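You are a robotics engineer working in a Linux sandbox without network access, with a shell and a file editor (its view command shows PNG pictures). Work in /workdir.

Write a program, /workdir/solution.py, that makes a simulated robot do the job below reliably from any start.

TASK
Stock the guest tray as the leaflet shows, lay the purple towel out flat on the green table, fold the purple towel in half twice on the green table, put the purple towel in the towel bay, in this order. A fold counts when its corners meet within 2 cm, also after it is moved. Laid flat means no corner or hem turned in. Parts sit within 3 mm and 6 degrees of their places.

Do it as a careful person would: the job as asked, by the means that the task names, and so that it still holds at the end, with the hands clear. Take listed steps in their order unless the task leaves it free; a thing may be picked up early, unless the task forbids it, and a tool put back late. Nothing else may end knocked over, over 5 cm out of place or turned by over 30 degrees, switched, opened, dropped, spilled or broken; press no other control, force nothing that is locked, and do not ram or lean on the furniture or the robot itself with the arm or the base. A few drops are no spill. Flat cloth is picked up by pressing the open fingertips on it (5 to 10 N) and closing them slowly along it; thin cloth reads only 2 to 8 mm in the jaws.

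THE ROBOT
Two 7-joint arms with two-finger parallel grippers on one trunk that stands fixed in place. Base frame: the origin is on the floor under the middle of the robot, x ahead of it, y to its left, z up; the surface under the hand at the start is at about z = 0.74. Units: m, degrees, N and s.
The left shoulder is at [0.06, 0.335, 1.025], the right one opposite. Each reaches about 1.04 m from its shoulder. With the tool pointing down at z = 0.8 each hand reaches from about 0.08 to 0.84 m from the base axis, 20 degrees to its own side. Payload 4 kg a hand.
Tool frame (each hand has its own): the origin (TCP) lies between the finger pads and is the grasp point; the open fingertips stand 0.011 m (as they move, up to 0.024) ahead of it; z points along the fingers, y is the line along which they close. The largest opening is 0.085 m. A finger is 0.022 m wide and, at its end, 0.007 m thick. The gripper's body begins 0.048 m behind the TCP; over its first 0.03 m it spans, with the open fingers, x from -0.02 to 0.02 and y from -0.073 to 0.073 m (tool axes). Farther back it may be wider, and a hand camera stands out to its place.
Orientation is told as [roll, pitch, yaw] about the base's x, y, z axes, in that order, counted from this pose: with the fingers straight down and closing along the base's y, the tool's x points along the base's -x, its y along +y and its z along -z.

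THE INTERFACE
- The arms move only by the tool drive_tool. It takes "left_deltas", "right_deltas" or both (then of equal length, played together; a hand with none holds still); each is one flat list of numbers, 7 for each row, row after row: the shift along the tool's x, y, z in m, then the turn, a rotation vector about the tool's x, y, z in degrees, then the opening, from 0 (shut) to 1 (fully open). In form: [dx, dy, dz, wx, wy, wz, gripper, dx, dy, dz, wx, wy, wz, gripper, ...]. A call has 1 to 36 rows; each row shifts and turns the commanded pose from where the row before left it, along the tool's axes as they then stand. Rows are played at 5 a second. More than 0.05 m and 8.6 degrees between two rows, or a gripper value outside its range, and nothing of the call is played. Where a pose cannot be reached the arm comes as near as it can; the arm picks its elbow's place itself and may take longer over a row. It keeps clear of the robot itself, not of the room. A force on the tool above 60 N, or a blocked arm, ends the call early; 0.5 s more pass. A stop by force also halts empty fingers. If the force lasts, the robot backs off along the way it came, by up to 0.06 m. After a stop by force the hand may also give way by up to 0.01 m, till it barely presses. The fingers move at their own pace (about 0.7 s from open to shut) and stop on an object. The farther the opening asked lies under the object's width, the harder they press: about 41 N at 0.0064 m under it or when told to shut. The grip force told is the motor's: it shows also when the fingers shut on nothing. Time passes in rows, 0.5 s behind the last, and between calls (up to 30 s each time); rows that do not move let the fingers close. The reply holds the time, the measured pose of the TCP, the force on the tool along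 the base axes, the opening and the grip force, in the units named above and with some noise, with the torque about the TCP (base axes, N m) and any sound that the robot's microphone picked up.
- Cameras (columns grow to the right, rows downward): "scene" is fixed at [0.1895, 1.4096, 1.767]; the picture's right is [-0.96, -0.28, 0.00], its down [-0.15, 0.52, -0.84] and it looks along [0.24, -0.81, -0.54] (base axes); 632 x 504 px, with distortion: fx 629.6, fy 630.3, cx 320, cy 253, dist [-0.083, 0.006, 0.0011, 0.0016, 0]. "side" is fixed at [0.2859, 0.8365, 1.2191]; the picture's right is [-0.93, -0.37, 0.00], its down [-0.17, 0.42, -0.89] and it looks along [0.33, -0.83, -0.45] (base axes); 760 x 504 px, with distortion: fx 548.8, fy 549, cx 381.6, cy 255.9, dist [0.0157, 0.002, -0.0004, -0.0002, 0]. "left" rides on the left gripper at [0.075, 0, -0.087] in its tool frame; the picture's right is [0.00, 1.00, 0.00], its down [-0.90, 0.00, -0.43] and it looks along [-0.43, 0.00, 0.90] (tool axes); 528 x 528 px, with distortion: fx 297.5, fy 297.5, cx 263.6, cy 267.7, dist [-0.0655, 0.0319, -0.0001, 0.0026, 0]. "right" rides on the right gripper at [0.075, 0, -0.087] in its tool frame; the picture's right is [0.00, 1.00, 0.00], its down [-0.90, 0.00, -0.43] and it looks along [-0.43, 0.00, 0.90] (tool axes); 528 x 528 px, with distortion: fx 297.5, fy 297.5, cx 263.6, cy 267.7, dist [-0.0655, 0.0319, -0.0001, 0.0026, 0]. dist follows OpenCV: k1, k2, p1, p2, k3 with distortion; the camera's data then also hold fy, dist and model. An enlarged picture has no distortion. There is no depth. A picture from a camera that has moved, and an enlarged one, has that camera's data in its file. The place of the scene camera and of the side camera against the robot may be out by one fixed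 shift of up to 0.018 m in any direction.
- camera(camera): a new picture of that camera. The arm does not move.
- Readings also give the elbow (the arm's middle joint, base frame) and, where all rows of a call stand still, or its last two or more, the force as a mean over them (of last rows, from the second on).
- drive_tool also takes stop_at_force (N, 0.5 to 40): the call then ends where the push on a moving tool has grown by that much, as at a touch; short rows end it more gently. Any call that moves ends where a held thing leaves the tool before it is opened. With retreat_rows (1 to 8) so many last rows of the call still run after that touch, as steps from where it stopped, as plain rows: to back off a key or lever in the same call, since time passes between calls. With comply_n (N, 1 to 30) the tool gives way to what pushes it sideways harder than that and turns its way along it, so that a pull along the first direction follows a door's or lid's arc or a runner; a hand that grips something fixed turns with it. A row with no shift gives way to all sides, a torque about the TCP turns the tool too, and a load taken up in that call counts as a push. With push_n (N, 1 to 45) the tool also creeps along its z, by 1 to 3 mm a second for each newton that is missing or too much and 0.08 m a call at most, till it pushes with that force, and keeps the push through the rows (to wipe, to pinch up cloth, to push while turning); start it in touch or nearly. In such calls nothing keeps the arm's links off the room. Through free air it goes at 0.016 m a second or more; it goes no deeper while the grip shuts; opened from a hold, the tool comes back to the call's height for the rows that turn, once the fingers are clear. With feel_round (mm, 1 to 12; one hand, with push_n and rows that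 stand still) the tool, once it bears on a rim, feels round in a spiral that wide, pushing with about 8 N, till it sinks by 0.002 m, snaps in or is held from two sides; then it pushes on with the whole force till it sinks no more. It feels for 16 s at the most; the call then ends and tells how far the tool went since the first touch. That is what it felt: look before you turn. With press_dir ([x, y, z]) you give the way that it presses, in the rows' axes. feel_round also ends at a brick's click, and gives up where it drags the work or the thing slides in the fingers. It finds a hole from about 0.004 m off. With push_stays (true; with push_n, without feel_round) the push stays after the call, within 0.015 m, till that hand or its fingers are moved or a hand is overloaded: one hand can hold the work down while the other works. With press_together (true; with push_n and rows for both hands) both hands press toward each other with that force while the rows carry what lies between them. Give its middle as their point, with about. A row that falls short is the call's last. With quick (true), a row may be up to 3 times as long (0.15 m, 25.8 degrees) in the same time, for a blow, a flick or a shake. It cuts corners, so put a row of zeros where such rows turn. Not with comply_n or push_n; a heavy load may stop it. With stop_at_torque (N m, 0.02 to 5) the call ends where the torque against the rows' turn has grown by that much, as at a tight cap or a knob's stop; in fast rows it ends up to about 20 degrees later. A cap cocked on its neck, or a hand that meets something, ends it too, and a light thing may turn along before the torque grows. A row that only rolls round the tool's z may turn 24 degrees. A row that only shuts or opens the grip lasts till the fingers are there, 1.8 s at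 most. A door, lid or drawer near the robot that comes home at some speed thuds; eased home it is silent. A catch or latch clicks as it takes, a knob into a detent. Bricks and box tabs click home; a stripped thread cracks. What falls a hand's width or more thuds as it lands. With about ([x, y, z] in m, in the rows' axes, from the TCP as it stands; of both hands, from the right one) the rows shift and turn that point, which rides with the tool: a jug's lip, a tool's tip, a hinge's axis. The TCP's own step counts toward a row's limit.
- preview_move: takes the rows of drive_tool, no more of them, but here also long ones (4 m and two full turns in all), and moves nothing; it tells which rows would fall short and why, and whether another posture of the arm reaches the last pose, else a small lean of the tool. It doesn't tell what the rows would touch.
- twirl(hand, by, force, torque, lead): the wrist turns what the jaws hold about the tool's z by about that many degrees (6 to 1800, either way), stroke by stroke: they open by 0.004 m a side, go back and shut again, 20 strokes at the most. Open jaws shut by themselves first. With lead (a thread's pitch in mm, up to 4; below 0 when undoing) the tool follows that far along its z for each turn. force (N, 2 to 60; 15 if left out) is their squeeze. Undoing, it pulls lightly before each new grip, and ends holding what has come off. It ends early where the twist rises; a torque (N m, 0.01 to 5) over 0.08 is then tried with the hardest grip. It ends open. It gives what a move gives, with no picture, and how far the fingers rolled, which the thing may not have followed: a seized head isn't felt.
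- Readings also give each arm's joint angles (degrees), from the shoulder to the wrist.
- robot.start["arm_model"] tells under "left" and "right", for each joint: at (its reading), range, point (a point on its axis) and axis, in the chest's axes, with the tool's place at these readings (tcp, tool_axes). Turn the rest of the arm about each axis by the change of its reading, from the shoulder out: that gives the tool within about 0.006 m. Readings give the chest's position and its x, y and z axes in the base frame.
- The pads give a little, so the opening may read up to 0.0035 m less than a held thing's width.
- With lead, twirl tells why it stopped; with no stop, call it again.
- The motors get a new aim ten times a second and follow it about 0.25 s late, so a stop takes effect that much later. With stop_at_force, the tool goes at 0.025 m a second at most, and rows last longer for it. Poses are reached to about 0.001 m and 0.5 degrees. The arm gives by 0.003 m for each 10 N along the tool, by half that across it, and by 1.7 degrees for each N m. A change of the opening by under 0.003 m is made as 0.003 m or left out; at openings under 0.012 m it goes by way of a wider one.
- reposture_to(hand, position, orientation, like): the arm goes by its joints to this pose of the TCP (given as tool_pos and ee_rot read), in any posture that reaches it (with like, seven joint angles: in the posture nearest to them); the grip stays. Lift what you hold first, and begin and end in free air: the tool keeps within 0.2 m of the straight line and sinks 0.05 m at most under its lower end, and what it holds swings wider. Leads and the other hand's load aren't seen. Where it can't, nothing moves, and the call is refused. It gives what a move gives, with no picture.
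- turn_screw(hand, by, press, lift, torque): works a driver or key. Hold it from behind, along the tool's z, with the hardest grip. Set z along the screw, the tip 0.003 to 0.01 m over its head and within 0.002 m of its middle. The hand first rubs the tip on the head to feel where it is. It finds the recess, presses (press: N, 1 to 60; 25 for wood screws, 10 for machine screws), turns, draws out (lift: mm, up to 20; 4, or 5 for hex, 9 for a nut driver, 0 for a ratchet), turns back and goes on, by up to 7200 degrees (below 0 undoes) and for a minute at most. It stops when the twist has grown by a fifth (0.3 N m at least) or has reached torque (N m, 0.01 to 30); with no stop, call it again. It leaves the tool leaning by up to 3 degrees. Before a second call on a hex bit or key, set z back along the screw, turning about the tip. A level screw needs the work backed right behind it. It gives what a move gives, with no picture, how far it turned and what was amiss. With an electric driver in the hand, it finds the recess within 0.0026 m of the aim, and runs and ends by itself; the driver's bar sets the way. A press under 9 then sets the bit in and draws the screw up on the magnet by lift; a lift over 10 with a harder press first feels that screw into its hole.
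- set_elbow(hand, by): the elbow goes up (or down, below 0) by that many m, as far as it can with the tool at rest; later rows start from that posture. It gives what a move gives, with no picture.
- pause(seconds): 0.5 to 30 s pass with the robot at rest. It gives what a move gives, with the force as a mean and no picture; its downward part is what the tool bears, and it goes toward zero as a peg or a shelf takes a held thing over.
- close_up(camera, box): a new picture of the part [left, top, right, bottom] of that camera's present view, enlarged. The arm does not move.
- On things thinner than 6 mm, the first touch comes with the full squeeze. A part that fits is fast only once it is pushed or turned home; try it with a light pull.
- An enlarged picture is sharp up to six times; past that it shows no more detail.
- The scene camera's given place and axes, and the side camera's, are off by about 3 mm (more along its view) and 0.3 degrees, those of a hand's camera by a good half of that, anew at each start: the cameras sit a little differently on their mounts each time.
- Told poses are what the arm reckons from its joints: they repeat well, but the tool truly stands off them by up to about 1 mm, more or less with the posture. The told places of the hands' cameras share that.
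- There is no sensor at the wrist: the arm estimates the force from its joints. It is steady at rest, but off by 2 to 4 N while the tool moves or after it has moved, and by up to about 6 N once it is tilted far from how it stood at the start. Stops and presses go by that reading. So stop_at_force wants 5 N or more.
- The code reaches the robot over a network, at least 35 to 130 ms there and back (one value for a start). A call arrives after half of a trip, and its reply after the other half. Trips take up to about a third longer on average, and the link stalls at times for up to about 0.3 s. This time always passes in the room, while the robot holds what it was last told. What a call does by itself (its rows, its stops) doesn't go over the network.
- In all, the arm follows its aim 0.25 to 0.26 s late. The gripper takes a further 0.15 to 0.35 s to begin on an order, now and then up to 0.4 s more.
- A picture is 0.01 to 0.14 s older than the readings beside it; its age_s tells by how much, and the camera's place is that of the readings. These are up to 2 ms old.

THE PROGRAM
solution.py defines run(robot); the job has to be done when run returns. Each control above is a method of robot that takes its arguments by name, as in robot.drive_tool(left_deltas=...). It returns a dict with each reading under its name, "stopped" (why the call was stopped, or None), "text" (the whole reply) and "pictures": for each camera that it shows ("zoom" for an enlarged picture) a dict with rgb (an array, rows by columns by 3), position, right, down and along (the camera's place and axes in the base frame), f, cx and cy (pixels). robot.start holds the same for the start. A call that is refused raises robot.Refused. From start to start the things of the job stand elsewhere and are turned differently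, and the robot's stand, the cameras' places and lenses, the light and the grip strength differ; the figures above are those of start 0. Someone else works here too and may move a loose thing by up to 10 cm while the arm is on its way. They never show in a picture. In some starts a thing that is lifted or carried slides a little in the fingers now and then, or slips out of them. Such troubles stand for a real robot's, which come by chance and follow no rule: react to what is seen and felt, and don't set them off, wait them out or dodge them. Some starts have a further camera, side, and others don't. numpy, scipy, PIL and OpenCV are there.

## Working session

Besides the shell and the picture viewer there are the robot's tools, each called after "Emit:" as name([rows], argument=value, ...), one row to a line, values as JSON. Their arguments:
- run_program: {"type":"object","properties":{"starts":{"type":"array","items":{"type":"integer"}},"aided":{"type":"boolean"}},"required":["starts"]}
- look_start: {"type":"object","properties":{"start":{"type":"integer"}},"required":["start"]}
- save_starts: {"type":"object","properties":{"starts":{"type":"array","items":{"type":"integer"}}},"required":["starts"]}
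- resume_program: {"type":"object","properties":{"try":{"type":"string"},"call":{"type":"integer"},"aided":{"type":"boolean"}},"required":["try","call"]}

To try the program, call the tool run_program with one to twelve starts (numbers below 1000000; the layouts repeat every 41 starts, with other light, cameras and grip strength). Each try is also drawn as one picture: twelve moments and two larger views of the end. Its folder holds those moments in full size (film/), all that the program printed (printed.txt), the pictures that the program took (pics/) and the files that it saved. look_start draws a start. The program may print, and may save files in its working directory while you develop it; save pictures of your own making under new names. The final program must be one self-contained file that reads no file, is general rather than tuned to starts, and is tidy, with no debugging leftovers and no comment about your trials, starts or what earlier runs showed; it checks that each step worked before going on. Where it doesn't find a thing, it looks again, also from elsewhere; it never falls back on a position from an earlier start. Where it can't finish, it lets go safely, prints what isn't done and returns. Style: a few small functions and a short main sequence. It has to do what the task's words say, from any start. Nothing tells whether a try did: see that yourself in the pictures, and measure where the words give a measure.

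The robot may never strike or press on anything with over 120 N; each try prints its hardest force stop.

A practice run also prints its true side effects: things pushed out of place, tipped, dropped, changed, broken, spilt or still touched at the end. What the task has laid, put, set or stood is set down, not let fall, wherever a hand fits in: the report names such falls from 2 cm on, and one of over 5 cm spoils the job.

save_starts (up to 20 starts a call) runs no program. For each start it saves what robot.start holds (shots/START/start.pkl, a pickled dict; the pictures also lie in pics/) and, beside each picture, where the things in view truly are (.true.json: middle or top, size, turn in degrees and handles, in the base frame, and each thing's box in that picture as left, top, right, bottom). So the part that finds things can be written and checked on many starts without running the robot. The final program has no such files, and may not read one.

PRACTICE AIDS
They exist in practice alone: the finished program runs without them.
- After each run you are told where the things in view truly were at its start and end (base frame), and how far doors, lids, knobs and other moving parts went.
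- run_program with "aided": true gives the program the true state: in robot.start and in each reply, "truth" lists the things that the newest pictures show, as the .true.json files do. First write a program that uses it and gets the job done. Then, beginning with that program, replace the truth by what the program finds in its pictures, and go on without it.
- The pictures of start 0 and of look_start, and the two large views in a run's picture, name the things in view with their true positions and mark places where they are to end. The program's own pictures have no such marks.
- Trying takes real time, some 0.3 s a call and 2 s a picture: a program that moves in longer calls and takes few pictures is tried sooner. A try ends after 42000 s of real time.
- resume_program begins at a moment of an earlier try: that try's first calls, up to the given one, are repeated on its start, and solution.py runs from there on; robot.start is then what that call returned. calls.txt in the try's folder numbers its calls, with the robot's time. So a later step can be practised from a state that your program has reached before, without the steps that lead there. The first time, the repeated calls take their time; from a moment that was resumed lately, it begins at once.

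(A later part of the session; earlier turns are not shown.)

Emit:
run_program(starts=[658,700,704,708,710,717,720,723,725,727,731,735], aided=true)

```text
start 658: the program ran to its end; ended at 753 s after 382 calls; force stops 0; side effects: none; picture: runs/084_start658/film.png
truly, at the start (base frame, m): guest tray middle [0.523, -0.495, 0.753], turned -97.0 degrees; green rinsing cup middle [0.317, 0.295, 0.784], turned -155.0 degrees; green cup lid middle [0.405, 0.251, 0.761], turned -93.0 degrees; shampoo bottle middle [0.569, 0.128, 0.79], turned -93.0 degrees; body wash bottle middle [0.499, 0.132, 0.79], turned -93.0 degrees; white soap dish middle [0.34, 0.154, 0.756], turned -93.0 degrees; yellow soap bar middle [0.42, 0.15, 0.759], turned -93.0 degrees; toothbrush box middle [0.58, 0.263, 0.827], turned -93.0 degrees; toothbrush box middle [0.578, 0.203, 0.827], turned -93.0 degrees; purple towel middle [0.531, -0.154, 0.754], its own corners [[0.681, -0.061, 0.743], [0.449, 0.036, 0.744], [0.393, -0.25, 0.743], [0.577, -0.341, 0.758]], 63% lying open; green table top [0.67, -0.15, 0.74], turned -90.0 degrees; towel bay top [0.453, -0.487, 0.745], turned -97.0 degrees; grey parts board middle [0.457, 0.194, 0.753], turned -93.0 degrees
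truly, at the end (base frame, m): guest tray middle [0.522, -0.495, 0.753], turned -97.0 degrees; green rinsing cup middle [0.663, -0.45, 0.791], turned 157.0 degrees; green cup lid middle [0.664, -0.451, 0.836], turned -147.0 degrees; shampoo bottle middle [0.587, -0.517, 0.788], turned -97.0 degrees; body wash bottle middle [0.579, -0.578, 0.788], turned -97.0 degrees; white soap dish middle [0.595, -0.446, 0.769], turned 83.0 degrees; yellow soap bar middle [0.596, -0.445, 0.776], turned -97.0 degrees; toothbrush box middle [0.662, -0.525, 0.825], turned -97.0 degrees; toothbrush box middle [0.654, -0.583, 0.825], turned -97.0 degrees; purple towel middle [0.451, -0.495, 0.757], its own corners [[0.361, -0.564, 0.756], [0.362, -0.542, 0.765], [0.364, -0.555, 0.748], [0.359, -0.553, 0.754]], 27% lying open; green table top [0.67, -0.15, 0.74], turned -90.0 degrees; towel bay top [0.453, -0.486, 0.745], turned -97.0 degrees; grey parts board middle [0.457, 0.194, 0.753], turned -93.0 degrees
Trouble: the soap dish lies the other way round
Trouble: the soap dish lies the other way round
Trouble: the body wash is no longer where it was

start 700: the program ran to its end; ended at 611 s after 305 calls; force stops 0; side effects: none; picture: runs/084_start700/film.png
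truly, at the start (base frame, m): guest tray middle [0.574, -0.545, 0.753], turned -109.0 degrees; green rinsing cup middle [0.505, 0.255, 0.784], turned -90.0 degrees; green cup lid middle [0.304, 0.27, 0.758], turned 15.0 degrees; shampoo bottle middle [0.585, 0.14, 0.79], turned -90.0 degrees; body wash bottle middle [0.515, 0.14, 0.79], turned -90.0 degrees; white soap dish middle [0.3, 0.095, 0.754], turned 1.0 degrees; yellow soap bar middle [0.435, 0.155, 0.759], turned -90.0 degrees; toothbrush box middle [0.59, 0.275, 0.827], turned -90.0 degrees; toothbrush box middle [0.59, 0.215, 0.827], turned -90.0 degrees; purple towel middle [0.488, -0.156, 0.754], its own corners [[0.626, -0.046, 0.743], [0.385, 0.024, 0.744], [0.362, -0.267, 0.743], [0.555, -0.336, 0.758]], 62% lying open; green table top [0.67, -0.15, 0.74], turned -90.0 degrees; towel bay top [0.507, -0.522, 0.745], turned -109.0 degrees; grey parts board middle [0.47, 0.2, 0.753], turned -90.0 degrees
truly, at the end (base frame, m): guest tray middle [0.574, -0.544, 0.753], turned -109.0 degrees; green rinsing cup middle [0.721, -0.529, 0.791], turned -95.0 degrees; green cup lid middle [0.721, -0.529, 0.836], turned 3.0 degrees; shampoo bottle middle [0.632, -0.579, 0.788], turned -109.0 degrees; body wash bottle middle [0.611, -0.638, 0.788], turned -109.0 degrees; white soap dish middle [0.655, -0.511, 0.769], turned 71.0 degrees; yellow soap bar middle [0.655, -0.511, 0.776], turned -109.0 degrees; toothbrush box middle [0.704, -0.602, 0.825], turned -109.0 degrees; toothbrush box middle [0.684, -0.658, 0.825], turned -109.0 degrees; purple towel middle [0.501, -0.52, 0.76], its own corners [[0.403, -0.562, 0.759], [0.407, -0.558, 0.767], [0.405, -0.562, 0.748], [0.403, -0.565, 0.754]], 26%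 lying open; green table top [0.67, -0.15, 0.74], turned -90.0 degrees; towel bay top [0.507, -0.522, 0.745], turned -109.0 degrees; grey parts board middle [0.47, 0.2, 0.753], turned -90.0 degrees

start 704: the program ran to its end; ended at 685 s after 327 calls; force stops 0; side effects: none; picture: runs/084_start704/film.png
truly, at the start (base frame, m): guest tray middle [0.641, -0.508, 0.753], turned -83.0 degrees; green rinsing cup middle [0.601, 0.313, 0.784], turned -91.0 degrees; green cup lid middle [0.413, 0.34, 0.76], turned 119.0 degrees; shampoo bottle middle [0.68, 0.197, 0.79], turned -91.0 degrees; body wash bottle middle [0.61, 0.198, 0.79], turned -91.0 degrees; white soap dish middle [0.411, 0.223, 0.755], turned 164.0 degrees; yellow soap bar middle [0.53, 0.214, 0.759], turned -91.0 degrees; toothbrush box middle [0.687, 0.332, 0.827], turned -91.0 degrees; toothbrush box middle [0.686, 0.272, 0.827], turned -91.0 degrees; purple towel middle [0.634, -0.106, 0.754], its own corners [[0.732, 0.041, 0.743], [0.481, 0.035, 0.744], [0.547, -0.25, 0.743], [0.752, -0.257, 0.758]], 61% lying open; green table top [0.77, -0.1, 0.74], turned -90.0 degrees; towel bay top [0.572, -0.516, 0.745], turned -83.0 degrees; grey parts board middle [0.566, 0.258, 0.753], turned -91.0 degrees; dried plum tin middle [0.463, -0.29, 0.561], turned -90.0 degrees
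truly, at the end (base frame, m): guest tray middle [0.641, -0.508, 0.753], turned -83.0 degrees; green rinsing cup middle [0.768, -0.43, 0.791], turned -124.0 degrees; green cup lid middle [0.767, -0.43, 0.836], turned 90.0 degrees; shampoo bottle middle [0.709, -0.514, 0.788], turned -83.0 degrees; body wash bottle middle [0.717, -0.576, 0.788], turned -82.0 degrees; white soap dish middle [0.699, -0.442, 0.769], turned 98.0 degrees; yellow soap bar middle [0.7, -0.442, 0.776], turned -82.0 degrees; toothbrush box middle [0.791, -0.561, 0.825], turned -83.0 degrees; toothbrush box middle [0.783, -0.502, 0.825], turned -83.0 degrees; purple towel middle [0.569, -0.519, 0.759], its own corners [[0.497, -0.602, 0.759], [0.5, -0.598, 0.765], [0.499, -0.596, 0.748], [0.498, -0.602, 0.753]], 26% lying open; green table top [0.77, -0.1, 0.74], turned -90.0 degrees; towel bay top [0.572, -0.516, 0.745], turned -83.0 degrees; grey parts board middle [0.566, 0.258, 0.753], turned -91.0 degrees
truly, parts that move: brown carton left bottom flap turns from 90 (shut) to 0 (open) degrees: 0 at the start, 0 to 0 on the way, 0 at the end; brown carton front bottom flap turns from 90 (shut) to 0 (open) degrees: 0 at the start, 0 to 0 on the way, 0 at the end; brown carton back bottom flap turns from 90 (shut) to 0 (open) degrees: 0 at the start, 0 to 0 on the way, 0 at the end
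Trouble: stopped in row 22 (left hand): the held thing left the tool; the commanded pose is now the measured one

start 708: the program ran to its end; ended at 770 s after 364 calls; force stops 0; side effects: none; picture: runs/084_start708/film.png
truly, at the start (base frame, m): guest tray middle [0.508, -0.523, 0.753], turned -51.0 degrees; green rinsing cup middle [0.511, 0.314, 0.784], turned -91.0 degrees; green cup lid middle [0.421, 0.315, 0.761], turned -91.0 degrees; shampoo bottle middle [0.283, 0.321, 0.755], turned -89.0 degrees; body wash bottle middle [0.519, 0.199, 0.79], turned -91.0 degrees; white soap dish middle [0.327, 0.177, 0.756], turned -108.0 degrees; yellow soap bar middle [0.44, 0.215, 0.759], turned -91.0 degrees; toothbrush box middle [0.596, 0.333, 0.827], turned -91.0 degrees; toothbrush box middle [0.595, 0.273, 0.827], turned -91.0 degrees; purple towel middle [0.489, -0.127, 0.754], its own corners [[0.636, -0.029, 0.743], [0.401, 0.061, 0.744], [0.355, -0.228, 0.743], [0.541, -0.312, 0.758]], 63% lying open; green table top [0.67, -0.1, 0.74], turned -90.0 degrees; towel bay top [0.453, -0.567, 0.745], turned -51.0 degrees; grey parts board middle [0.475, 0.259, 0.753], turned -91.0 degrees; leaflet middle [0.841, -0.031, 0.873], turned -98.0 degrees
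truly, at the end (base frame, m): guest tray middle [0.508, -0.523, 0.753], turned -51.0 degrees; green rinsing cup middle [0.574, -0.39, 0.791], turned -101.0 degrees; green cup lid middle [0.574, -0.39, 0.836], turned -91.0 degrees; shampoo bottle middle [0.568, -0.493, 0.788], turned -51.0 degrees; body wash bottle middle [0.608, -0.541, 0.788], turned -51.0 degrees; white soap dish middle [0.523, -0.436, 0.769], turned 129.0 degrees; yellow soap bar middle [0.522, -0.437, 0.776], turned -51.0 degrees; toothbrush box middle [0.663, -0.489, 0.825], turned 129.0 degrees; toothbrush box middle [0.626, -0.442, 0.825], turned -51.0 degrees; purple towel middle [0.45, -0.566, 0.76], its own corners [[0.34, -0.55, 0.758], [0.352, -0.543, 0.766], [0.348, -0.546, 0.748], [0.345, -0.544, 0.754]], 26% lying open; green table top [0.67, -0.1, 0.74], turned -90.0 degrees; towel bay top [0.453, -0.567, 0.745], turned -51.0 degrees; grey parts board middle [0.475, 0.259, 0.753], turned -91.0 degrees

start 710: the program ran to its end; ended at 617 s after 304 calls; force stops 0; side effects: none; picture: runs/084_start710/film.png
truly, at the start (base frame, m): guest tray middle [0.686, -0.429, 0.753], turned 78.0 degrees; green rinsing cup middle [0.351, 0.398, 0.782], turned 171.0 degrees; green cup lid middle [0.462, 0.383, 0.761], turned -93.0 degrees; shampoo bottle middle [0.688, 0.241, 0.783], turned 0.0 degrees; body wash bottle middle [0.556, 0.263, 0.79], turned -93.0 degrees; white soap dish middle [0.371, 0.283, 0.756], turned -18.0 degrees; yellow soap bar middle [0.477, 0.282, 0.759], turned -93.0 degrees; toothbrush box middle [0.638, 0.394, 0.827], turned -93.0 degrees; toothbrush box middle [0.635, 0.334, 0.827], turned -93.0 degrees; purple towel middle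 [0.582, -0.002, 0.754], its own corners [[0.696, 0.133, 0.743], [0.446, 0.155, 0.744], [0.48, -0.135, 0.743], [0.682, -0.166, 0.758]], 62% lying open; green table top [0.72, 0.0, 0.74], turned -90.0 degrees; towel bay top [0.755, -0.443, 0.745], turned 78.0 degrees; grey parts board middle [0.514, 0.325, 0.753], turned -93.0 degrees
truly, at the end (base frame, m): guest tray middle [0.686, -0.428, 0.753], turned 78.0 degrees; green rinsing cup middle [0.542, -0.461, 0.791], turned -166.0 degrees; green cup lid middle [0.542, -0.46, 0.836], turned -109.0 degrees; shampoo bottle middle [0.625, -0.401, 0.788], turned 79.0 degrees; body wash bottle middle [0.638, -0.34, 0.788], turned 78.0 degrees; white soap dish middle [0.61, -0.471, 0.769], turned -102.0 degrees; yellow soap bar middle [0.609, -0.472, 0.776], turned -102.0 degrees; toothbrush box middle [0.562, -0.328, 0.825], turned -102.0 degrees; toothbrush box middle [0.55, -0.387, 0.825], turned -102.0 degrees; purple towel middle [0.749, -0.445, 0.76], its own corners [[0.817, -0.525, 0.758], [0.81, -0.535, 0.764], [0.809, -0.529, 0.748], [0.818, -0.527, 0.752]], 26% lying open; green table top [0.72, 0.0, 0.74], turned -90.0 degrees; towel bay top [0.755, -0.443, 0.745], turned 78.0 degrees; grey parts board middle [0.514, 0.325, 0.753], turned -93.0 degrees

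start 717: the program ran to its end; ended at 789 s after 367 calls; force stops 0; side effects: none; picture: runs/084_start717/film.png
truly, at the start (base frame, m): guest tray middle [0.583, -0.528, 0.753], turned -41.0 degrees; green rinsing cup middle [0.57, 0.322, 0.784], turned -95.0 degrees; green cup lid middle [0.48, 0.329, 0.761], turned -95.0 degrees; shampoo bottle middle [0.641, 0.201, 0.79], turned -95.0 degrees; body wash bottle middle [0.407, 0.26, 0.79], turned 80.0 degrees; white soap dish middle [0.367, 0.346, 0.754], turned 115.0 degrees; yellow soap bar middle [0.369, 0.209, 0.758], turned 5.0 degrees; toothbrush box middle [0.656, 0.335, 0.827], turned -95.0 degrees; toothbrush box middle [0.652, 0.275, 0.827], turned -95.0 degrees; purple towel middle [0.548, -0.074, 0.754], its own corners [[0.697, 0.021, 0.743], [0.465, 0.117, 0.744], [0.411, -0.17, 0.743], [0.594, -0.26, 0.758]], 63% lying open; green table top [0.72, -0.1, 0.74], turned -90.0 degrees; towel bay top [0.536, -0.58, 0.745], turned -41.0 degrees; grey parts board middle [0.531, 0.27, 0.753], turned -95.0 degrees
truly, at the end (base frame, m): guest tray middle [0.582, -0.528, 0.753], turned -41.0 degrees; green rinsing cup middle [0.625, -0.386, 0.791], turned -106.0 degrees; green cup lid middle [0.625, -0.386, 0.836], turned -112.0 degrees; shampoo bottle middle [0.636, -0.488, 0.788], turned -41.0 degrees; body wash bottle middle [0.683, -0.528, 0.788], turned -42.0 degrees; white soap dish middle [0.583, -0.44, 0.769], turned -41.0 degrees; yellow soap bar middle [0.582, -0.441, 0.776], turned -42.0 degrees; toothbrush box middle [0.729, -0.469, 0.825], turned 139.0 degrees; toothbrush box middle [0.685, -0.428, 0.825], turned -41.0 degrees; purple towel middle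 [0.536, -0.576, 0.76], its own corners [[0.426, -0.579, 0.758], [0.435, -0.576, 0.765], [0.431, -0.576, 0.748], [0.426, -0.583, 0.753]], 26% lying open; green table top [0.72, -0.1, 0.74], turned -90.0 degrees; towel bay top [0.536, -0.581, 0.745], turned -41.0 degrees; grey parts board middle [0.531, 0.27, 0.753], turned -95.0 degrees
Trouble: the soap dish lies the other way round
Trouble: the soap dish lies the other way round

start 720: the program ran to its end; ended at 809 s after 377 calls; force stops 0; side effects: none; picture: runs/084_start720/film.png
truly, at the start (base frame, m): guest tray middle [0.605, -0.348, 0.753], turned -34.0 degrees; green rinsing cup middle [0.607, 0.427, 0.784], turned -101.0 degrees; green cup lid middle [0.519, 0.444, 0.761], turned -101.0 degrees; shampoo bottle middle [0.664, 0.299, 0.79], turned -101.0 degrees; body wash bottle middle [0.595, 0.312, 0.79], turned -101.0 degrees; white soap dish middle [0.436, 0.336, 0.756], turned -126.0 degrees; yellow soap bar middle [0.416, 0.45, 0.758], turned 105.0 degrees; toothbrush box middle [0.694, 0.43, 0.827], turned -101.0 degrees; toothbrush box middle [0.683, 0.371, 0.827], turned -101.0 degrees; purple towel middle [0.578, 0.074, 0.754], its own corners [[0.721, 0.178, 0.743], [0.483, 0.259, 0.744], [0.447, -0.03, 0.743], [0.636, -0.108, 0.758]], 63% lying open; green table top [0.77, 0.05, 0.74], turned -90.0 degrees; towel bay top [0.566, -0.406, 0.745], turned -34.0 degrees; grey parts board middle [0.562, 0.379, 0.753], turned -101.0 degrees
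truly, at the end (base frame, m): guest tray middle [0.605, -0.348, 0.753], turned -34.0 degrees; green rinsing cup middle [0.628, -0.201, 0.791], turned -108.0 degrees; green cup lid middle [0.629, -0.202, 0.836], turned -106.0 degrees; shampoo bottle middle [0.653, -0.301, 0.788], turned -34.0 degrees; body wash bottle middle [0.705, -0.336, 0.788], turned -35.0 degrees; white soap dish middle [0.593, -0.261, 0.769], turned 146.0 degrees; yellow soap bar middle [0.593, -0.262, 0.776], turned 146.0 degrees; toothbrush box middle [0.694, -0.237, 0.825], turned -34.0 degrees; toothbrush box middle [0.743, -0.269, 0.825], turned 146.0 degrees; purple towel middle [0.561, -0.411, 0.758], its own corners [[0.45, -0.417, 0.757], [0.462, -0.415, 0.77], [0.459, -0.41, 0.748], [0.455, -0.416, 0.752]], 27% lying open; green table top [0.77, 0.05, 0.74], turned -90.0 degrees; towel bay top [0.566, -0.406, 0.745], turned -34.0 degrees; grey parts board middle [0.563, 0.379, 0.753], turned -101.0 degrees
truly, parts that move: brown carton left bottom flap turns from 90 (shut) to 0 (open) degrees: 0 at the start, 0 to 0 on the way, 0 at the end; brown carton front bottom flap turns from 90 (shut) to 0 (open) degrees: 0 at the start, 0 to 0 on the way, 0 at the end; brown carton right bottom flap turns from 90 (shut) to 0 (open) degrees: -0 at the start, -0 to -0 on the way, -0 at the end; brown carton back bottom flap turns from 90 (shut) to 0 (open) degrees: 0 at the start, 0 to 0 on the way, 0 at the end
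Trouble: the cup does not sit in its place

start 723: the program ran to its end; ended at 658 s after 315 calls; force stops 0; side effects: none; picture: runs/084_start723/film.png
truly, at the start (base frame, m): guest tray middle [0.501, -0.534, 0.753], turned -32.0 degrees; green rinsing cup middle [0.453, 0.31, 0.784], turned -90.0 degrees; green cup lid middle [0.363, 0.31, 0.761], turned -90.0 degrees; shampoo bottle middle [0.532, 0.194, 0.79], turned -90.0 degrees; body wash bottle middle [0.462, 0.195, 0.79], turned -90.0 degrees; white soap dish middle [0.27, 0.297, 0.756], turned 31.0 degrees; yellow soap bar middle [0.301, 0.146, 0.758], turned -143.0 degrees; toothbrush box middle [0.538, 0.329, 0.827], turned -90.0 degrees; toothbrush box middle [0.538, 0.269, 0.827], turned -90.0 degrees; purple towel middle [0.475, -0.119, 0.754], its own corners [[0.584, 0.02, 0.743], [0.333, 0.032, 0.744], [0.378, -0.256, 0.743], [0.581, -0.279, 0.758]], 63% lying open; green table top [0.62, -0.1, 0.74], turned -90.0 degrees; towel bay top [0.465, -0.594, 0.745], turned -32.0 degrees; grey parts board middle [0.418, 0.255, 0.753], turned -90.0 degrees; leaflet middle [0.812, -0.065, 0.873], turned -86.0 degrees
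truly, at the end (base frame, m): guest tray middle [0.501, -0.534, 0.753], turned -32.0 degrees; green rinsing cup middle [0.519, -0.387, 0.791], turned -95.0 degrees; green cup lid middle [0.519, -0.387, 0.836], turned -92.0 degrees; shampoo bottle middle [0.548, -0.484, 0.788], turned -31.0 degrees; body wash bottle middle [0.601, -0.518, 0.788], turned -32.0 degrees; white soap dish middle [0.487, -0.448, 0.769], turned -32.0 degrees; yellow soap bar middle [0.487, -0.447, 0.776], turned 148.0 degrees; toothbrush box middle [0.586, -0.419, 0.825], turned -32.0 degrees; toothbrush box middle [0.637, -0.451, 0.825], turned 148.0 degrees; purple towel middle [0.461, -0.593, 0.757], its own corners [[0.353, -0.622, 0.759], [0.362, -0.624, 0.769], [0.358, -0.617, 0.748], [0.354, -0.62, 0.753]], 27% lying open; green table top [0.62, -0.1, 0.74], turned -90.0 degrees; towel bay top [0.465, -0.594, 0.745], turned -32.0 degrees; grey parts board middle [0.418, 0.255, 0.753], turned -90.0 degrees

start 725: the program ran to its end; ended at 609 s after 306 calls; force stops 0; side effects: none; picture: runs/084_start725/film.png
truly, at the start (base frame, m): guest tray middle [0.506, -0.389, 0.753], turned -89.0 degrees; green rinsing cup middle [0.32, 0.387, 0.783], turned -145.0 degrees; green cup lid middle [0.428, 0.371, 0.761], turned -91.0 degrees; shampoo bottle middle [0.595, 0.252, 0.79], turned -91.0 degrees; body wash bottle middle [0.525, 0.254, 0.79], turned -91.0 degrees; white soap dish middle [0.354, 0.216, 0.756], turned 61.0 degrees; yellow soap bar middle [0.445, 0.271, 0.759], turned -91.0 degrees; toothbrush box middle [0.603, 0.387, 0.827], turned -91.0 degrees; toothbrush box middle [0.602, 0.327, 0.827], turned -91.0 degrees; purple towel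 middle [0.564, -0.057, 0.754], its own corners [[0.71, 0.042, 0.743], [0.475, 0.13, 0.744], [0.43, -0.159, 0.743], [0.617, -0.242, 0.758]], 63% lying open; green table top [0.67, -0.05, 0.74], turned -90.0 degrees; towel bay top [0.436, -0.39, 0.745], turned -89.0 degrees; grey parts board middle [0.481, 0.315, 0.753], turned -91.0 degrees; leaflet middle [0.866, -0.16, 0.873], turned -92.0 degrees
truly, at the end (base frame, m): guest tray middle [0.506, -0.389, 0.753], turned -89.0 degrees; green rinsing cup middle [0.641, -0.325, 0.791], turned 156.0 degrees; green cup lid middle [0.641, -0.325, 0.836], turned -153.0 degrees; shampoo bottle middle [0.573, -0.402, 0.788], turned -89.0 degrees; body wash bottle middle [0.572, -0.464, 0.788], turned -88.0 degrees; white soap dish middle [0.572, -0.33, 0.769], turned 90.0 degrees; yellow soap bar middle [0.573, -0.331, 0.776], turned -89.0 degrees; toothbrush box middle [0.649, -0.459, 0.825], turned -89.0 degrees; toothbrush box middle [0.649, -0.4, 0.825], turned -89.0 degrees; purple towel middle [0.432, -0.389, 0.758], its own corners [[0.36, -0.471, 0.759], [0.363, -0.469, 0.766], [0.362, -0.466, 0.748], [0.362, -0.471, 0.753]], 26% lying open; green table top [0.67, -0.05, 0.74], turned -90.0 degrees; towel bay top [0.436, -0.39, 0.745], turned -89.0 degrees; grey parts board middle [0.481, 0.315, 0.753], turned -91.0 degrees

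start 727: the program ran to its end; ended at 663 s after 371 calls; force stops 0; side effects: guest shampoo on the floor; picture: runs/084_start727/film.png
truly, at the start (base frame, m): guest tray middle [0.641, -0.502, 0.753], turned -55.0 degrees; green rinsing cup middle [0.6, 0.342, 0.784], turned -94.0 degrees; green cup lid middle [0.51, 0.348, 0.761], turned -94.0 degrees; shampoo bottle middle [0.428, 0.355, 0.79], turned -4.0 degrees; body wash bottle middle [0.449, 0.44, 0.755], turned -3.0 degrees; white soap dish middle [0.417, 0.264, 0.756], turned 71.0 degrees; yellow soap bar middle [0.523, 0.246, 0.759], turned -94.0 degrees; toothbrush box middle [0.686, 0.356, 0.827], turned -94.0 degrees; toothbrush box middle [0.682, 0.296, 0.827], turned -94.0 degrees; purple towel middle [0.569, -0.05, 0.754], its own corners [[0.7, 0.069, 0.743], [0.456, 0.125, 0.744], [0.45, -0.167, 0.743], [0.646, -0.225, 0.758]], 62% lying open; green table top [0.77, -0.05, 0.74], turned -90.0 degrees; towel bay top [0.583, -0.542, 0.745], turned -55.0 degrees; grey parts board middle [0.561, 0.289, 0.753], turned -94.0 degrees
truly, at the end (base frame, m): guest tray middle [0.641, -0.502, 0.753], turned -55.0 degrees; green rinsing cup middle [0.716, -0.375, 0.791], turned -101.0 degrees; green cup lid middle [0.715, -0.375, 0.836], turned -107.0 degrees; shampoo bottle middle [-0.127, 0.297, 0.015], turned -150.0 degrees; body wash bottle middle [0.449, 0.44, 0.755], turned -3.0 degrees; white soap dish middle [0.663, -0.417, 0.769], turned -55.0 degrees; yellow soap bar middle [0.662, -0.417, 0.776], turned -55.0 degrees; toothbrush box middle [0.799, -0.48, 0.825], turned 125.0 degrees; toothbrush box middle [0.765, -0.432, 0.825], turned -55.0 degrees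; purple towel middle [0.569, -0.05, 0.754], its own corners [[0.7, 0.069, 0.743], [0.456, 0.125, 0.744], [0.45, -0.167, 0.743], [0.646, -0.225, 0.758]], 62% lying open; green table top [0.77, -0.05, 0.74], turned -90.0 degrees; towel bay top [0.583, -0.542, 0.745], turned -55.0 degrees; grey parts board middle [0.561, 0.289, 0.753], turned -94.0 degrees
truly, parts that move: brown carton left bottom flap turns from 90 (shut) to 0 (open) degrees: 0 at the start, 0 to 0 on the way, 0 at the end; brown carton front bottom flap turns from 90 (shut) to 0 (open) degrees: 0 at the start, 0 to 0 on the way, 0 at the end; brown carton back bottom flap turns from 90 (shut) to 0 (open) degrees: 0 at the start, 0 to 0 on the way, 0 at the end
Trouble: the cup is no longer where it was
Trouble: stopped in row 12 (left hand): the held thing left the tool; the commanded pose is now the measured one
Trouble: the shampoo is not to be seen
Trouble: the shampoo is not to be seen
Trouble: the shampoo is not to be seen
Trouble: the shampoo is not to be seen
Trouble: the shampoo is not to be seen
Trouble: the shampoo is not to be seen
Trouble: the shampoo is not to be seen
Trouble: the shampoo is not to be seen
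Trouble: the shampoo is not to be seen
Trouble: the shampoo is not to be seen
Trouble: the shampoo is not to be seen
Stopped (too many attempts). Not done: seat the shampoo; seat the body wash; lay the towel flat and fold it; fold the towel again; put the towel in the bay

start 731: the program ran to its end; ended at 684 s after 316 calls; force stops 0; side effects: none; picture: runs/084_start731/film.png
truly, at the start (base frame, m): guest tray middle [0.713, -0.472, 0.753], turned -21.0 degrees; green rinsing cup middle [0.619, 0.408, 0.784], turned -95.0 degrees; green cup lid middle [0.529, 0.415, 0.761], turned -95.0 degrees; shampoo bottle middle [0.401, 0.25, 0.783], turned 98.0 degrees; body wash bottle middle [0.62, 0.292, 0.79], turned -95.0 degrees; white soap dish middle [0.414, 0.333, 0.754], turned -19.0 degrees; yellow soap bar middle [0.447, 0.429, 0.759], turned 78.0 degrees; toothbrush box middle [0.705, 0.421, 0.827], turned -95.0 degrees; toothbrush box middle [0.701, 0.361, 0.827], turned -95.0 degrees; purple towel middle [0.55, 0.012, 0.754], its own corners [[0.671, 0.14, 0.743], [0.423, 0.176, 0.744], [0.441, -0.116, 0.743], [0.641, -0.157, 0.758]], 62% lying open; green table top [0.77, 0.0, 0.74], turned -90.0 degrees; towel bay top [0.688, -0.538, 0.745], turned -21.0 degrees; grey parts board middle [0.58, 0.356, 0.753], turned -95.0 degrees
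truly, at the end (base frame, m): guest tray middle [0.712, -0.472, 0.753], turned -21.0 degrees; green rinsing cup middle [0.703, -0.324, 0.791], turned -100.0 degrees; green cup lid middle [0.703, -0.325, 0.836], turned -98.0 degrees; shampoo bottle middle [0.749, -0.415, 0.788], turned -21.0 degrees; body wash bottle middle [0.806, -0.438, 0.788], turned -21.0 degrees; white soap dish middle [0.682, -0.39, 0.769], turned -21.0 degrees; yellow soap bar middle [0.682, -0.391, 0.776], turned 159.0 degrees; toothbrush box middle [0.774, -0.345, 0.825], turned -21.0 degrees; toothbrush box middle [0.831, -0.365, 0.825], turned 159.0 degrees; purple towel middle [0.683, -0.54, 0.761], its own corners [[0.583, -0.573, 0.757], [0.59, -0.576, 0.768], [0.58, -0.567, 0.748], [0.582, -0.563, 0.755]], 25% lying open; green table top [0.77, 0.0, 0.74], turned -90.0 degrees; towel bay top [0.687, -0.538, 0.745], turned -21.0 degrees; grey parts board middle [0.58, 0.356, 0.753], turned -94.0 degrees
truly, parts that move: brown carton left bottom flap turns from 90 (shut) to 0 (open) degrees: 0 at the start, 0 to 0 on the way, 0 at the end; brown carton front bottom flap turns from 90 (shut) to 0 (open) degrees: 0 at the start, 0 to 0 on the way, 0 at the end; brown carton right bottom flap turns from 90 (shut) to 0 (open) degrees: -0 at the start, -0 to -0 on the way, -0 at the end; brown carton back bottom flap turns from 90 (shut) to 0 (open) degrees: 0 at the start, 0 to 0 on the way, 0 at the end

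start 735: the program ran to its end; ended at 652 s after 335 calls; force stops 0; side effects: none; picture: runs/084_start735/film.png
truly, at the start (base frame, m): guest tray middle [0.478, -0.4, 0.753], turned -85.0 degrees; green rinsing cup middle [0.506, 0.326, 0.784], turned -90.0 degrees; green cup lid middle [0.416, 0.326, 0.761], turned -90.0 degrees; shampoo bottle middle [0.586, 0.211, 0.79], turned -90.0 degrees; body wash bottle middle [0.322, 0.388, 0.783], turned 103.0 degrees; white soap dish middle [0.327, 0.226, 0.756], turned 54.0 degrees; yellow soap bar middle [0.436, 0.226, 0.759], turned -90.0 degrees; toothbrush box middle [0.591, 0.346, 0.827], turned -90.0 degrees; toothbrush box middle [0.591, 0.286, 0.827], turned -90.0 degrees; purple towel middle [0.471, -0.061, 0.754], its own corners [[0.574, 0.082, 0.743], [0.323, 0.085, 0.744], [0.379, -0.202, 0.743], [0.583, -0.217, 0.758]], 62% lying open; green table top [0.67, -0.05, 0.74], turned -90.0 degrees; towel bay top [0.408, -0.406, 0.745], turned -85.0 degrees; grey parts board middle [0.471, 0.271, 0.753], turned -90.0 degrees; leaflet middle [0.808, -0.073, 0.873], turned -97.0 degrees
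truly, at the end (base frame, m): guest tray middle [0.478, -0.4, 0.753], turned -85.0 degrees; green rinsing cup middle [0.607, -0.326, 0.791], turned -144.0 degrees; green cup lid middle [0.607, -0.327, 0.836], turned -141.0 degrees; shampoo bottle middle [0.545, -0.407, 0.788], turned -85.0 degrees; body wash bottle middle [0.55, -0.47, 0.788], turned -86.0 degrees; white soap dish middle [0.538, -0.337, 0.769], turned -85.0 degrees; yellow soap bar middle [0.539, -0.336, 0.776], turned -85.0 degrees; toothbrush box middle [0.626, -0.459, 0.825], turned -85.0 degrees; toothbrush box middle [0.62, -0.4, 0.825], turned -85.0 degrees; purple towel middle [0.407, -0.411, 0.757], its own corners [[0.332, -0.494, 0.756], [0.327, -0.473, 0.767], [0.332, -0.485, 0.748], [0.328, -0.485, 0.755]], 26% lying open; green table top [0.67, -0.05, 0.74], turned -90.0 degrees; towel bay top [0.408, -0.406, 0.745], turned -85.0 degrees; grey parts board middle [0.471, 0.271, 0.753], turned -90.0 degrees
truly, parts that move: brown carton front bottom flap turns from 90 (shut) to 0 (open) degrees: 0 at the start, 0 to 0 on the way, 0 at the end
```

```bash
cd /workdir && grep -n -i "soap dish\|Trouble" runs/084_start717/log.txt | cut -c1-220 | head -40; echo; grep -n -i "soap dish\|Trouble" runs/084_start658/log.txt | cut -c1-220 | head -40
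```

```text
8:[14 15 137] update soap dish 0.73 [368.6 344.2 743.8] yaw 115.2 tilt 7.4
102:[130 293 508] relay soap dish left 2.54 [408.  16. 740.] yaw 165.0 tilt 0.0 grip [-0.  -3.5 24. ] yaw -90.0 tilt 165.0
103:[133 305 519] close soap dish [[0.68, 0.69], [0.74, 0.86]] [364.1 346.4 761.5] yaw -64.5 tilt 174.8
105:[133 305 520] Trouble: Trouble('the soap dish lies the other way round')
108:[148 326 546] update soap dish 1.12 [365.7 344.6 765.9] yaw -64.9 tilt 172.1
112:[148 326 549] relay soap dish left 9.12 [400.2   7.5 765. ] yaw -60.0 tilt 90.0 grip [-0.  -5.6  2.3] yaw 90.0 tilt 60.0
113:[151 333 556] close soap dish [[0.91, 0.91], [0.74, 0.73]] [365.7 345.4 766.4] yaw -64.8 tilt 170.8
115:[154 339 562] grip soap dish 0.074 0.0741 17.1 [-0.3  0.3 -0.1] r[0.2 0.1 0.3] [-27.1, 65.1, -22.9, 84.7, 4.7, 82.6, 161.1]
116:[156 345 574] in hand soap dish 0.74 [ 0.4 -0.2 -0.5] r[ 0.2  0.  -0.1] | slid 0.86 [-0.1  0.2  6.7] r[ -0.1 -10.9  -0.1]
119:[159 350 581] relay soap dish left 2.93 [408.  12. 740.] yaw -60.0 tilt 0.0 grip [-0.  -5.8 22.5] yaw -90.0 tilt 150.0
122:[163 357 589] close soap dish [[0.63, 0.71], [0.79, 0.82]] [417.4  16.2 765.3] yaw 121.8 tilt 85.9
124:[163 357 589] Trouble: Trouble('the soap dish lies the other way round')
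127:[178 377 612] update soap dish 0.97 [417.1  16.4 767.6] yaw 120.1 tilt 90.0
131:[178 377 614] relay soap dish left 3.8 [408.  16. 740.] yaw 120.0 tilt 0.0 grip [-0.  -6.4 19.4] yaw -90.0 tilt 135.0
132:[181 388 625] close soap dish [[1.03, 0.81], [0.82, 0.85]] [417.8  17.4 767.6] yaw 120.3 tilt 90.9
134:[184 394 631] grip soap dish 0.074 0.0741 17.1 [ 0.1 -0.6 -0.1] r[ 0.2 -0.   0.3] [89.3, 55.9, 29.0, 104.7, 34.7, 37.7, -130.4]
135:[186 400 641] in hand soap dish 0.92 [-0.6  0.2  0.2] r[-0.  -0.9  0. ] | slid 0.93 [-0.1  0.3 -0.5] r[-0.1 -0.8  0.1]
138:[189 404 656] seat soap dish 3.53 grip [ 0.   0.  23.1] yaw -90.0 tilt 180.0
139:[192 415 669] close soap dish [[1.05, 0.86], [0.78, 0.9]] [410.1  18.4 738.6] yaw 120.7 tilt 0.4
141:[195 420 675] grip soap dish 0.074 0.0741 16.5 [-0.1  0.2  0.2] r[-0.2 -0.4 -0.3] [51.0, 45.8, 10.0, 96.2, -11.0, 39.4, -4.5]
144:[199 431 695] in hand soap dish 0.83 [ 0.8 -0.3  0. ] r[ 0.1  0.6 -0.1] | slid 0.85 [ 0.7 -0.2  0.2] r[ 0.   0.8 -0.2]
147:[201 433 698] in hand soap dish 0.84 [0.1 0.1 0. ] r[-0.   0.3 -0. ] | slid 0.85 [-0.2  0.4  0.4] r[-0.  -0.1 -0. ]
150:[204 437 705] lowered soap dish -1.2 [-0.2 -0.4  1.2] r[-0.2 -0.3 -0. ] [-0.4, 0.4, -1.0] [-3.5, 47.3, 15.9, 88.2, -18.3, 46.5, -104.0]
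152:[209 441 712] check soap dish 0.84 [1, -2, -12] 3.8 TRUE err [-0.6 -0.5 -0.2] yaw -41.0 tilt 0 z 0.769

8:[14 15 86] update soap dish 0.79 [339.7 155.2 744.6] yaw 87.1 tilt 8.9
102:[134 276 473] relay soap dish left 1.09 [392. -68. 740.] yaw 75.0 tilt 0.0 grip [ 0.   0.  28.5] yaw 180.0 tilt 180.0
103:[137 287 484] close soap dish [[1.26, 0.92], [0.82, 0.94]] [340.5 153.8 746.1] yaw 87.1 tilt 0.3
105:[140 292 489] grip soap dish 0.05 0.0502 17.0 [ 0.3  0.2 -0.5] r[0.1 0.1 0.1] [42.3, 32.4, 13.8, 128.3, -20.8, 21.2, 81.8]
106:[142 297 498] in hand soap dish 0.84 [ 0.2 -0.   0. ] r[-0.   0.3 -0.2] | slid 0.84 [-0.2  0.1  0.6] r[-0.  -0.1 -0.2]
109:[145 302 504] seat soap dish 5.45 grip [ 0.   3.5 24. ] yaw -90.0 tilt 165.0
110:[148 310 514] close soap dish [[0.69, 0.7], [0.78, 0.9]] [392.8 -68.4 761.8] yaw -104.5 tilt 177.9
112:[148 310 514] Trouble: Trouble('the soap dish lies the other way round')
115:[163 330 538] update soap dish 1.09 [392.2 -70.6 759.3] yaw -104.9 tilt 178.1
119:[163 330 541] relay soap dish left 8.27 [384.2 -68.5 777. ] yaw 30.0 tilt 90.0 grip [-10.7   0.   -5.7] yaw 180.0 tilt 45.0
120:[166 342 553] close soap dish [[0.8, 0.8], [0.76, 0.75]] [391.8 -68.7 759.9] yaw -105.9 tilt 177.1
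122:[169 348 558] grip soap dish 0.05 0.0502 17.6 [-0.6 -0.2 -0.4] r[-0.2 -0.1  0.2] [39.4, 54.2, 22.8, 110.3, -88.7, 62.1, -23.1]
123:[171 356 575] in hand soap dish 0.76 [-0.7  0.5 -0.9] r[ 0.1  0.7 -0. ] | slid 0.84 [-1.8  0.2  1.1] r[ 0.1  0.5 -0.1]
126:[174 362 585] relay soap dish left 3.24 [392. -64. 740.] yaw 30.0 tilt 0.0 grip [-8.7  0.  27.5] yaw 180.0 tilt 150.0
129:[178 374 598] close soap dish [[0.49, 0.62], [0.75, 0.78]] [399.5 -59.5 776.9] yaw 75.0 tilt 89.9
131:[178 374 598] Trouble: Trouble('the soap dish lies the other way round')
134:[193 393 621] update soap dish 1.01 [398.4 -61.  775.4] yaw -56.0 tilt 89.9
138:[193 393 623] relay soap dish left 3.69 [392. -60. 740.] yaw 30.0 tilt 0.0 grip [10.7 -0.  23.7] yaw -0.0 tilt 135.0
139:[196 403 633] close soap dish [[0.99, 0.8], [0.81, 0.84]] [399.6 -57.9 776.8] yaw -67.5 tilt 90.3
141:[199 409 639] grip soap dish 0.05 0.0502 17.3 [-0.   0.3  0.1] r[-0.1 -0.4 -0.1] [90.2, 57.2, 25.1, 90.4, 29.1, 50.8, -125.6]
142:[201 414 650] in hand soap dish 0.84 [-0.7 -0.1  0.3] r[ 0.1 -1.  -0.1] | slid 0.86 [-0.6 -0.  -0.1] r[ 0.1 -1.1 -0.1]
145:[204 419 662] seat soap dish 5.47 grip [-0.  -3.5 24. ] yaw 90.0 tilt 165.0
146:[207 429 674] close soap dish [[1.21, 0.91], [0.79, 0.91]] [393.7 -60.9 738.4] yaw 30.5 tilt 0.8
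148:[210 434 680] grip soap dish 0.074 0.0741 17.0 [-0.2  0.2 -1. ] r[0.  0.  0.4] [9.9, 44.7, -26.0, 110.1, 6.3, 28.7, 85.6]
149:[212 440 691] in hand soap dish 0.88 [ 0.  -0.3  0. ] r[ 0.3  0.9 -0.2] | slid 0.89 [-0.2 -0.1  0.5] r[-0.   1.1 -0.4]
152:[214 442 694] in hand soap dish 0.89 [ 0.3 -0.   0. ] r[ 0.   0.5 -0.1] | slid 0.9 [0.1 0.1 0.4] r[-0.2  0.5 -0.1]
155:[217 446 701] lowered soap dish 0.3 [ 0.9  0.1 -0.1] r[ 0.1  0.4 -0. ] [-1.8, -1.1, -2.7] [-6.1, 42.1, 10.9, 101.5, -21.5, 24.3, 24.9]
157:[222 449 707] check soap dish 0.78 [1, -3, -11] 0.1 TRUE err [-0.2 -1.1 -0.1] yaw 83.0 tilt 0 z 0.769
207:[279 554 860] Trouble: Trouble('the body wash is no longer where it was')
```

```bash
cd /workdir && grep -n -i "shampoo" runs/084_start727/log.txt | cut -c1-260 | head -30; grep -n "Trouble" runs/084_start727/log.txt | head -3
```

```text
10:[14 14 111] update shampoo 0.72 [427.4 353.8 746.5] yaw 3.4 tilt 0.8
24:[31 55 167] update shampoo 0.93 [427.1 354.7 747.1] yaw 0.3 tilt 0.3
159:[212 422 660] relay shampoo left 0.06 [416. -40. 740.] yaw -15.0 tilt 0.0 grip [ 0.   0.  72.4] yaw -135.0 tilt 180.0
160:[216 433 673] close shampoo [[0.87, 0.87], [0.6, 0.72]] [427.6 354.3 748.6] yaw -0.2 tilt 0.3
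162:[219 438 679] grip shampoo 0.03 0.0296 16.2 [-0.1  0.1  0.2] r[-0.1  0.4 -0.1] [0.4, 28.6, 6.2, 119.0, -5.9, 33.0, 144.7]
165:[221 443 685] TRUTH moved shampoo bottle [-0.121, 0.274, 0.042] 160.0 44
166:[222 444 687] TRUTH moved shampoo bottle [-0.127, 0.297, 0.015] -150.0 90
170:[235 459 711] update shampoo 0 False
171:[235 459 711] Trouble: Trouble('the shampoo is not to be seen')
175:[249 480 742] update shampoo 0 False
176:[249 480 742] Trouble: Trouble('the shampoo is not to be seen')
180:[263 501 773] update shampoo 0 False
181:[263 501 773] Trouble: Trouble('the shampoo is not to be seen')
185:[275 519 801] update shampoo 0 False
186:[275 519 801] Trouble: Trouble('the shampoo is not to be seen')
190:[289 540 832] update shampoo 0 False
191:[289 540 832] Trouble: Trouble('the shampoo is not to be seen')
195:[303 562 862] update shampoo 0 False
196:[303 562 862] Trouble: Trouble('the shampoo is not to be seen')
200:[317 583 892] update shampoo 0 False
201:[317 583 892] Trouble: Trouble('the shampoo is not to be seen')
205:[329 602 919] update shampoo 0 False
206:[329 602 919] Trouble: Trouble('the shampoo is not to be seen')
210:[343 622 947] update shampoo 0 False
211:[343 622 947] Trouble: Trouble('the shampoo is not to be seen')
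215:[357 643 974] update shampoo 0 False
216:[357 643 974] Trouble: Trouble('the shampoo is not to be seen')
220:[371 663 999] update shampoo 0 False
221:[371 663 999] Trouble: Trouble('the shampoo is not to be seen')
16:[16 38 142] Trouble: Trouble('the cup is no longer where it was')
164:[220 441 683] Trouble: Trouble('stopped in row 12 (left hand): the held thing left the tool; the commanded pose is now the measured one')
171:[235 459 711] Trouble: Trouble('the shampoo is not to be seen')
```

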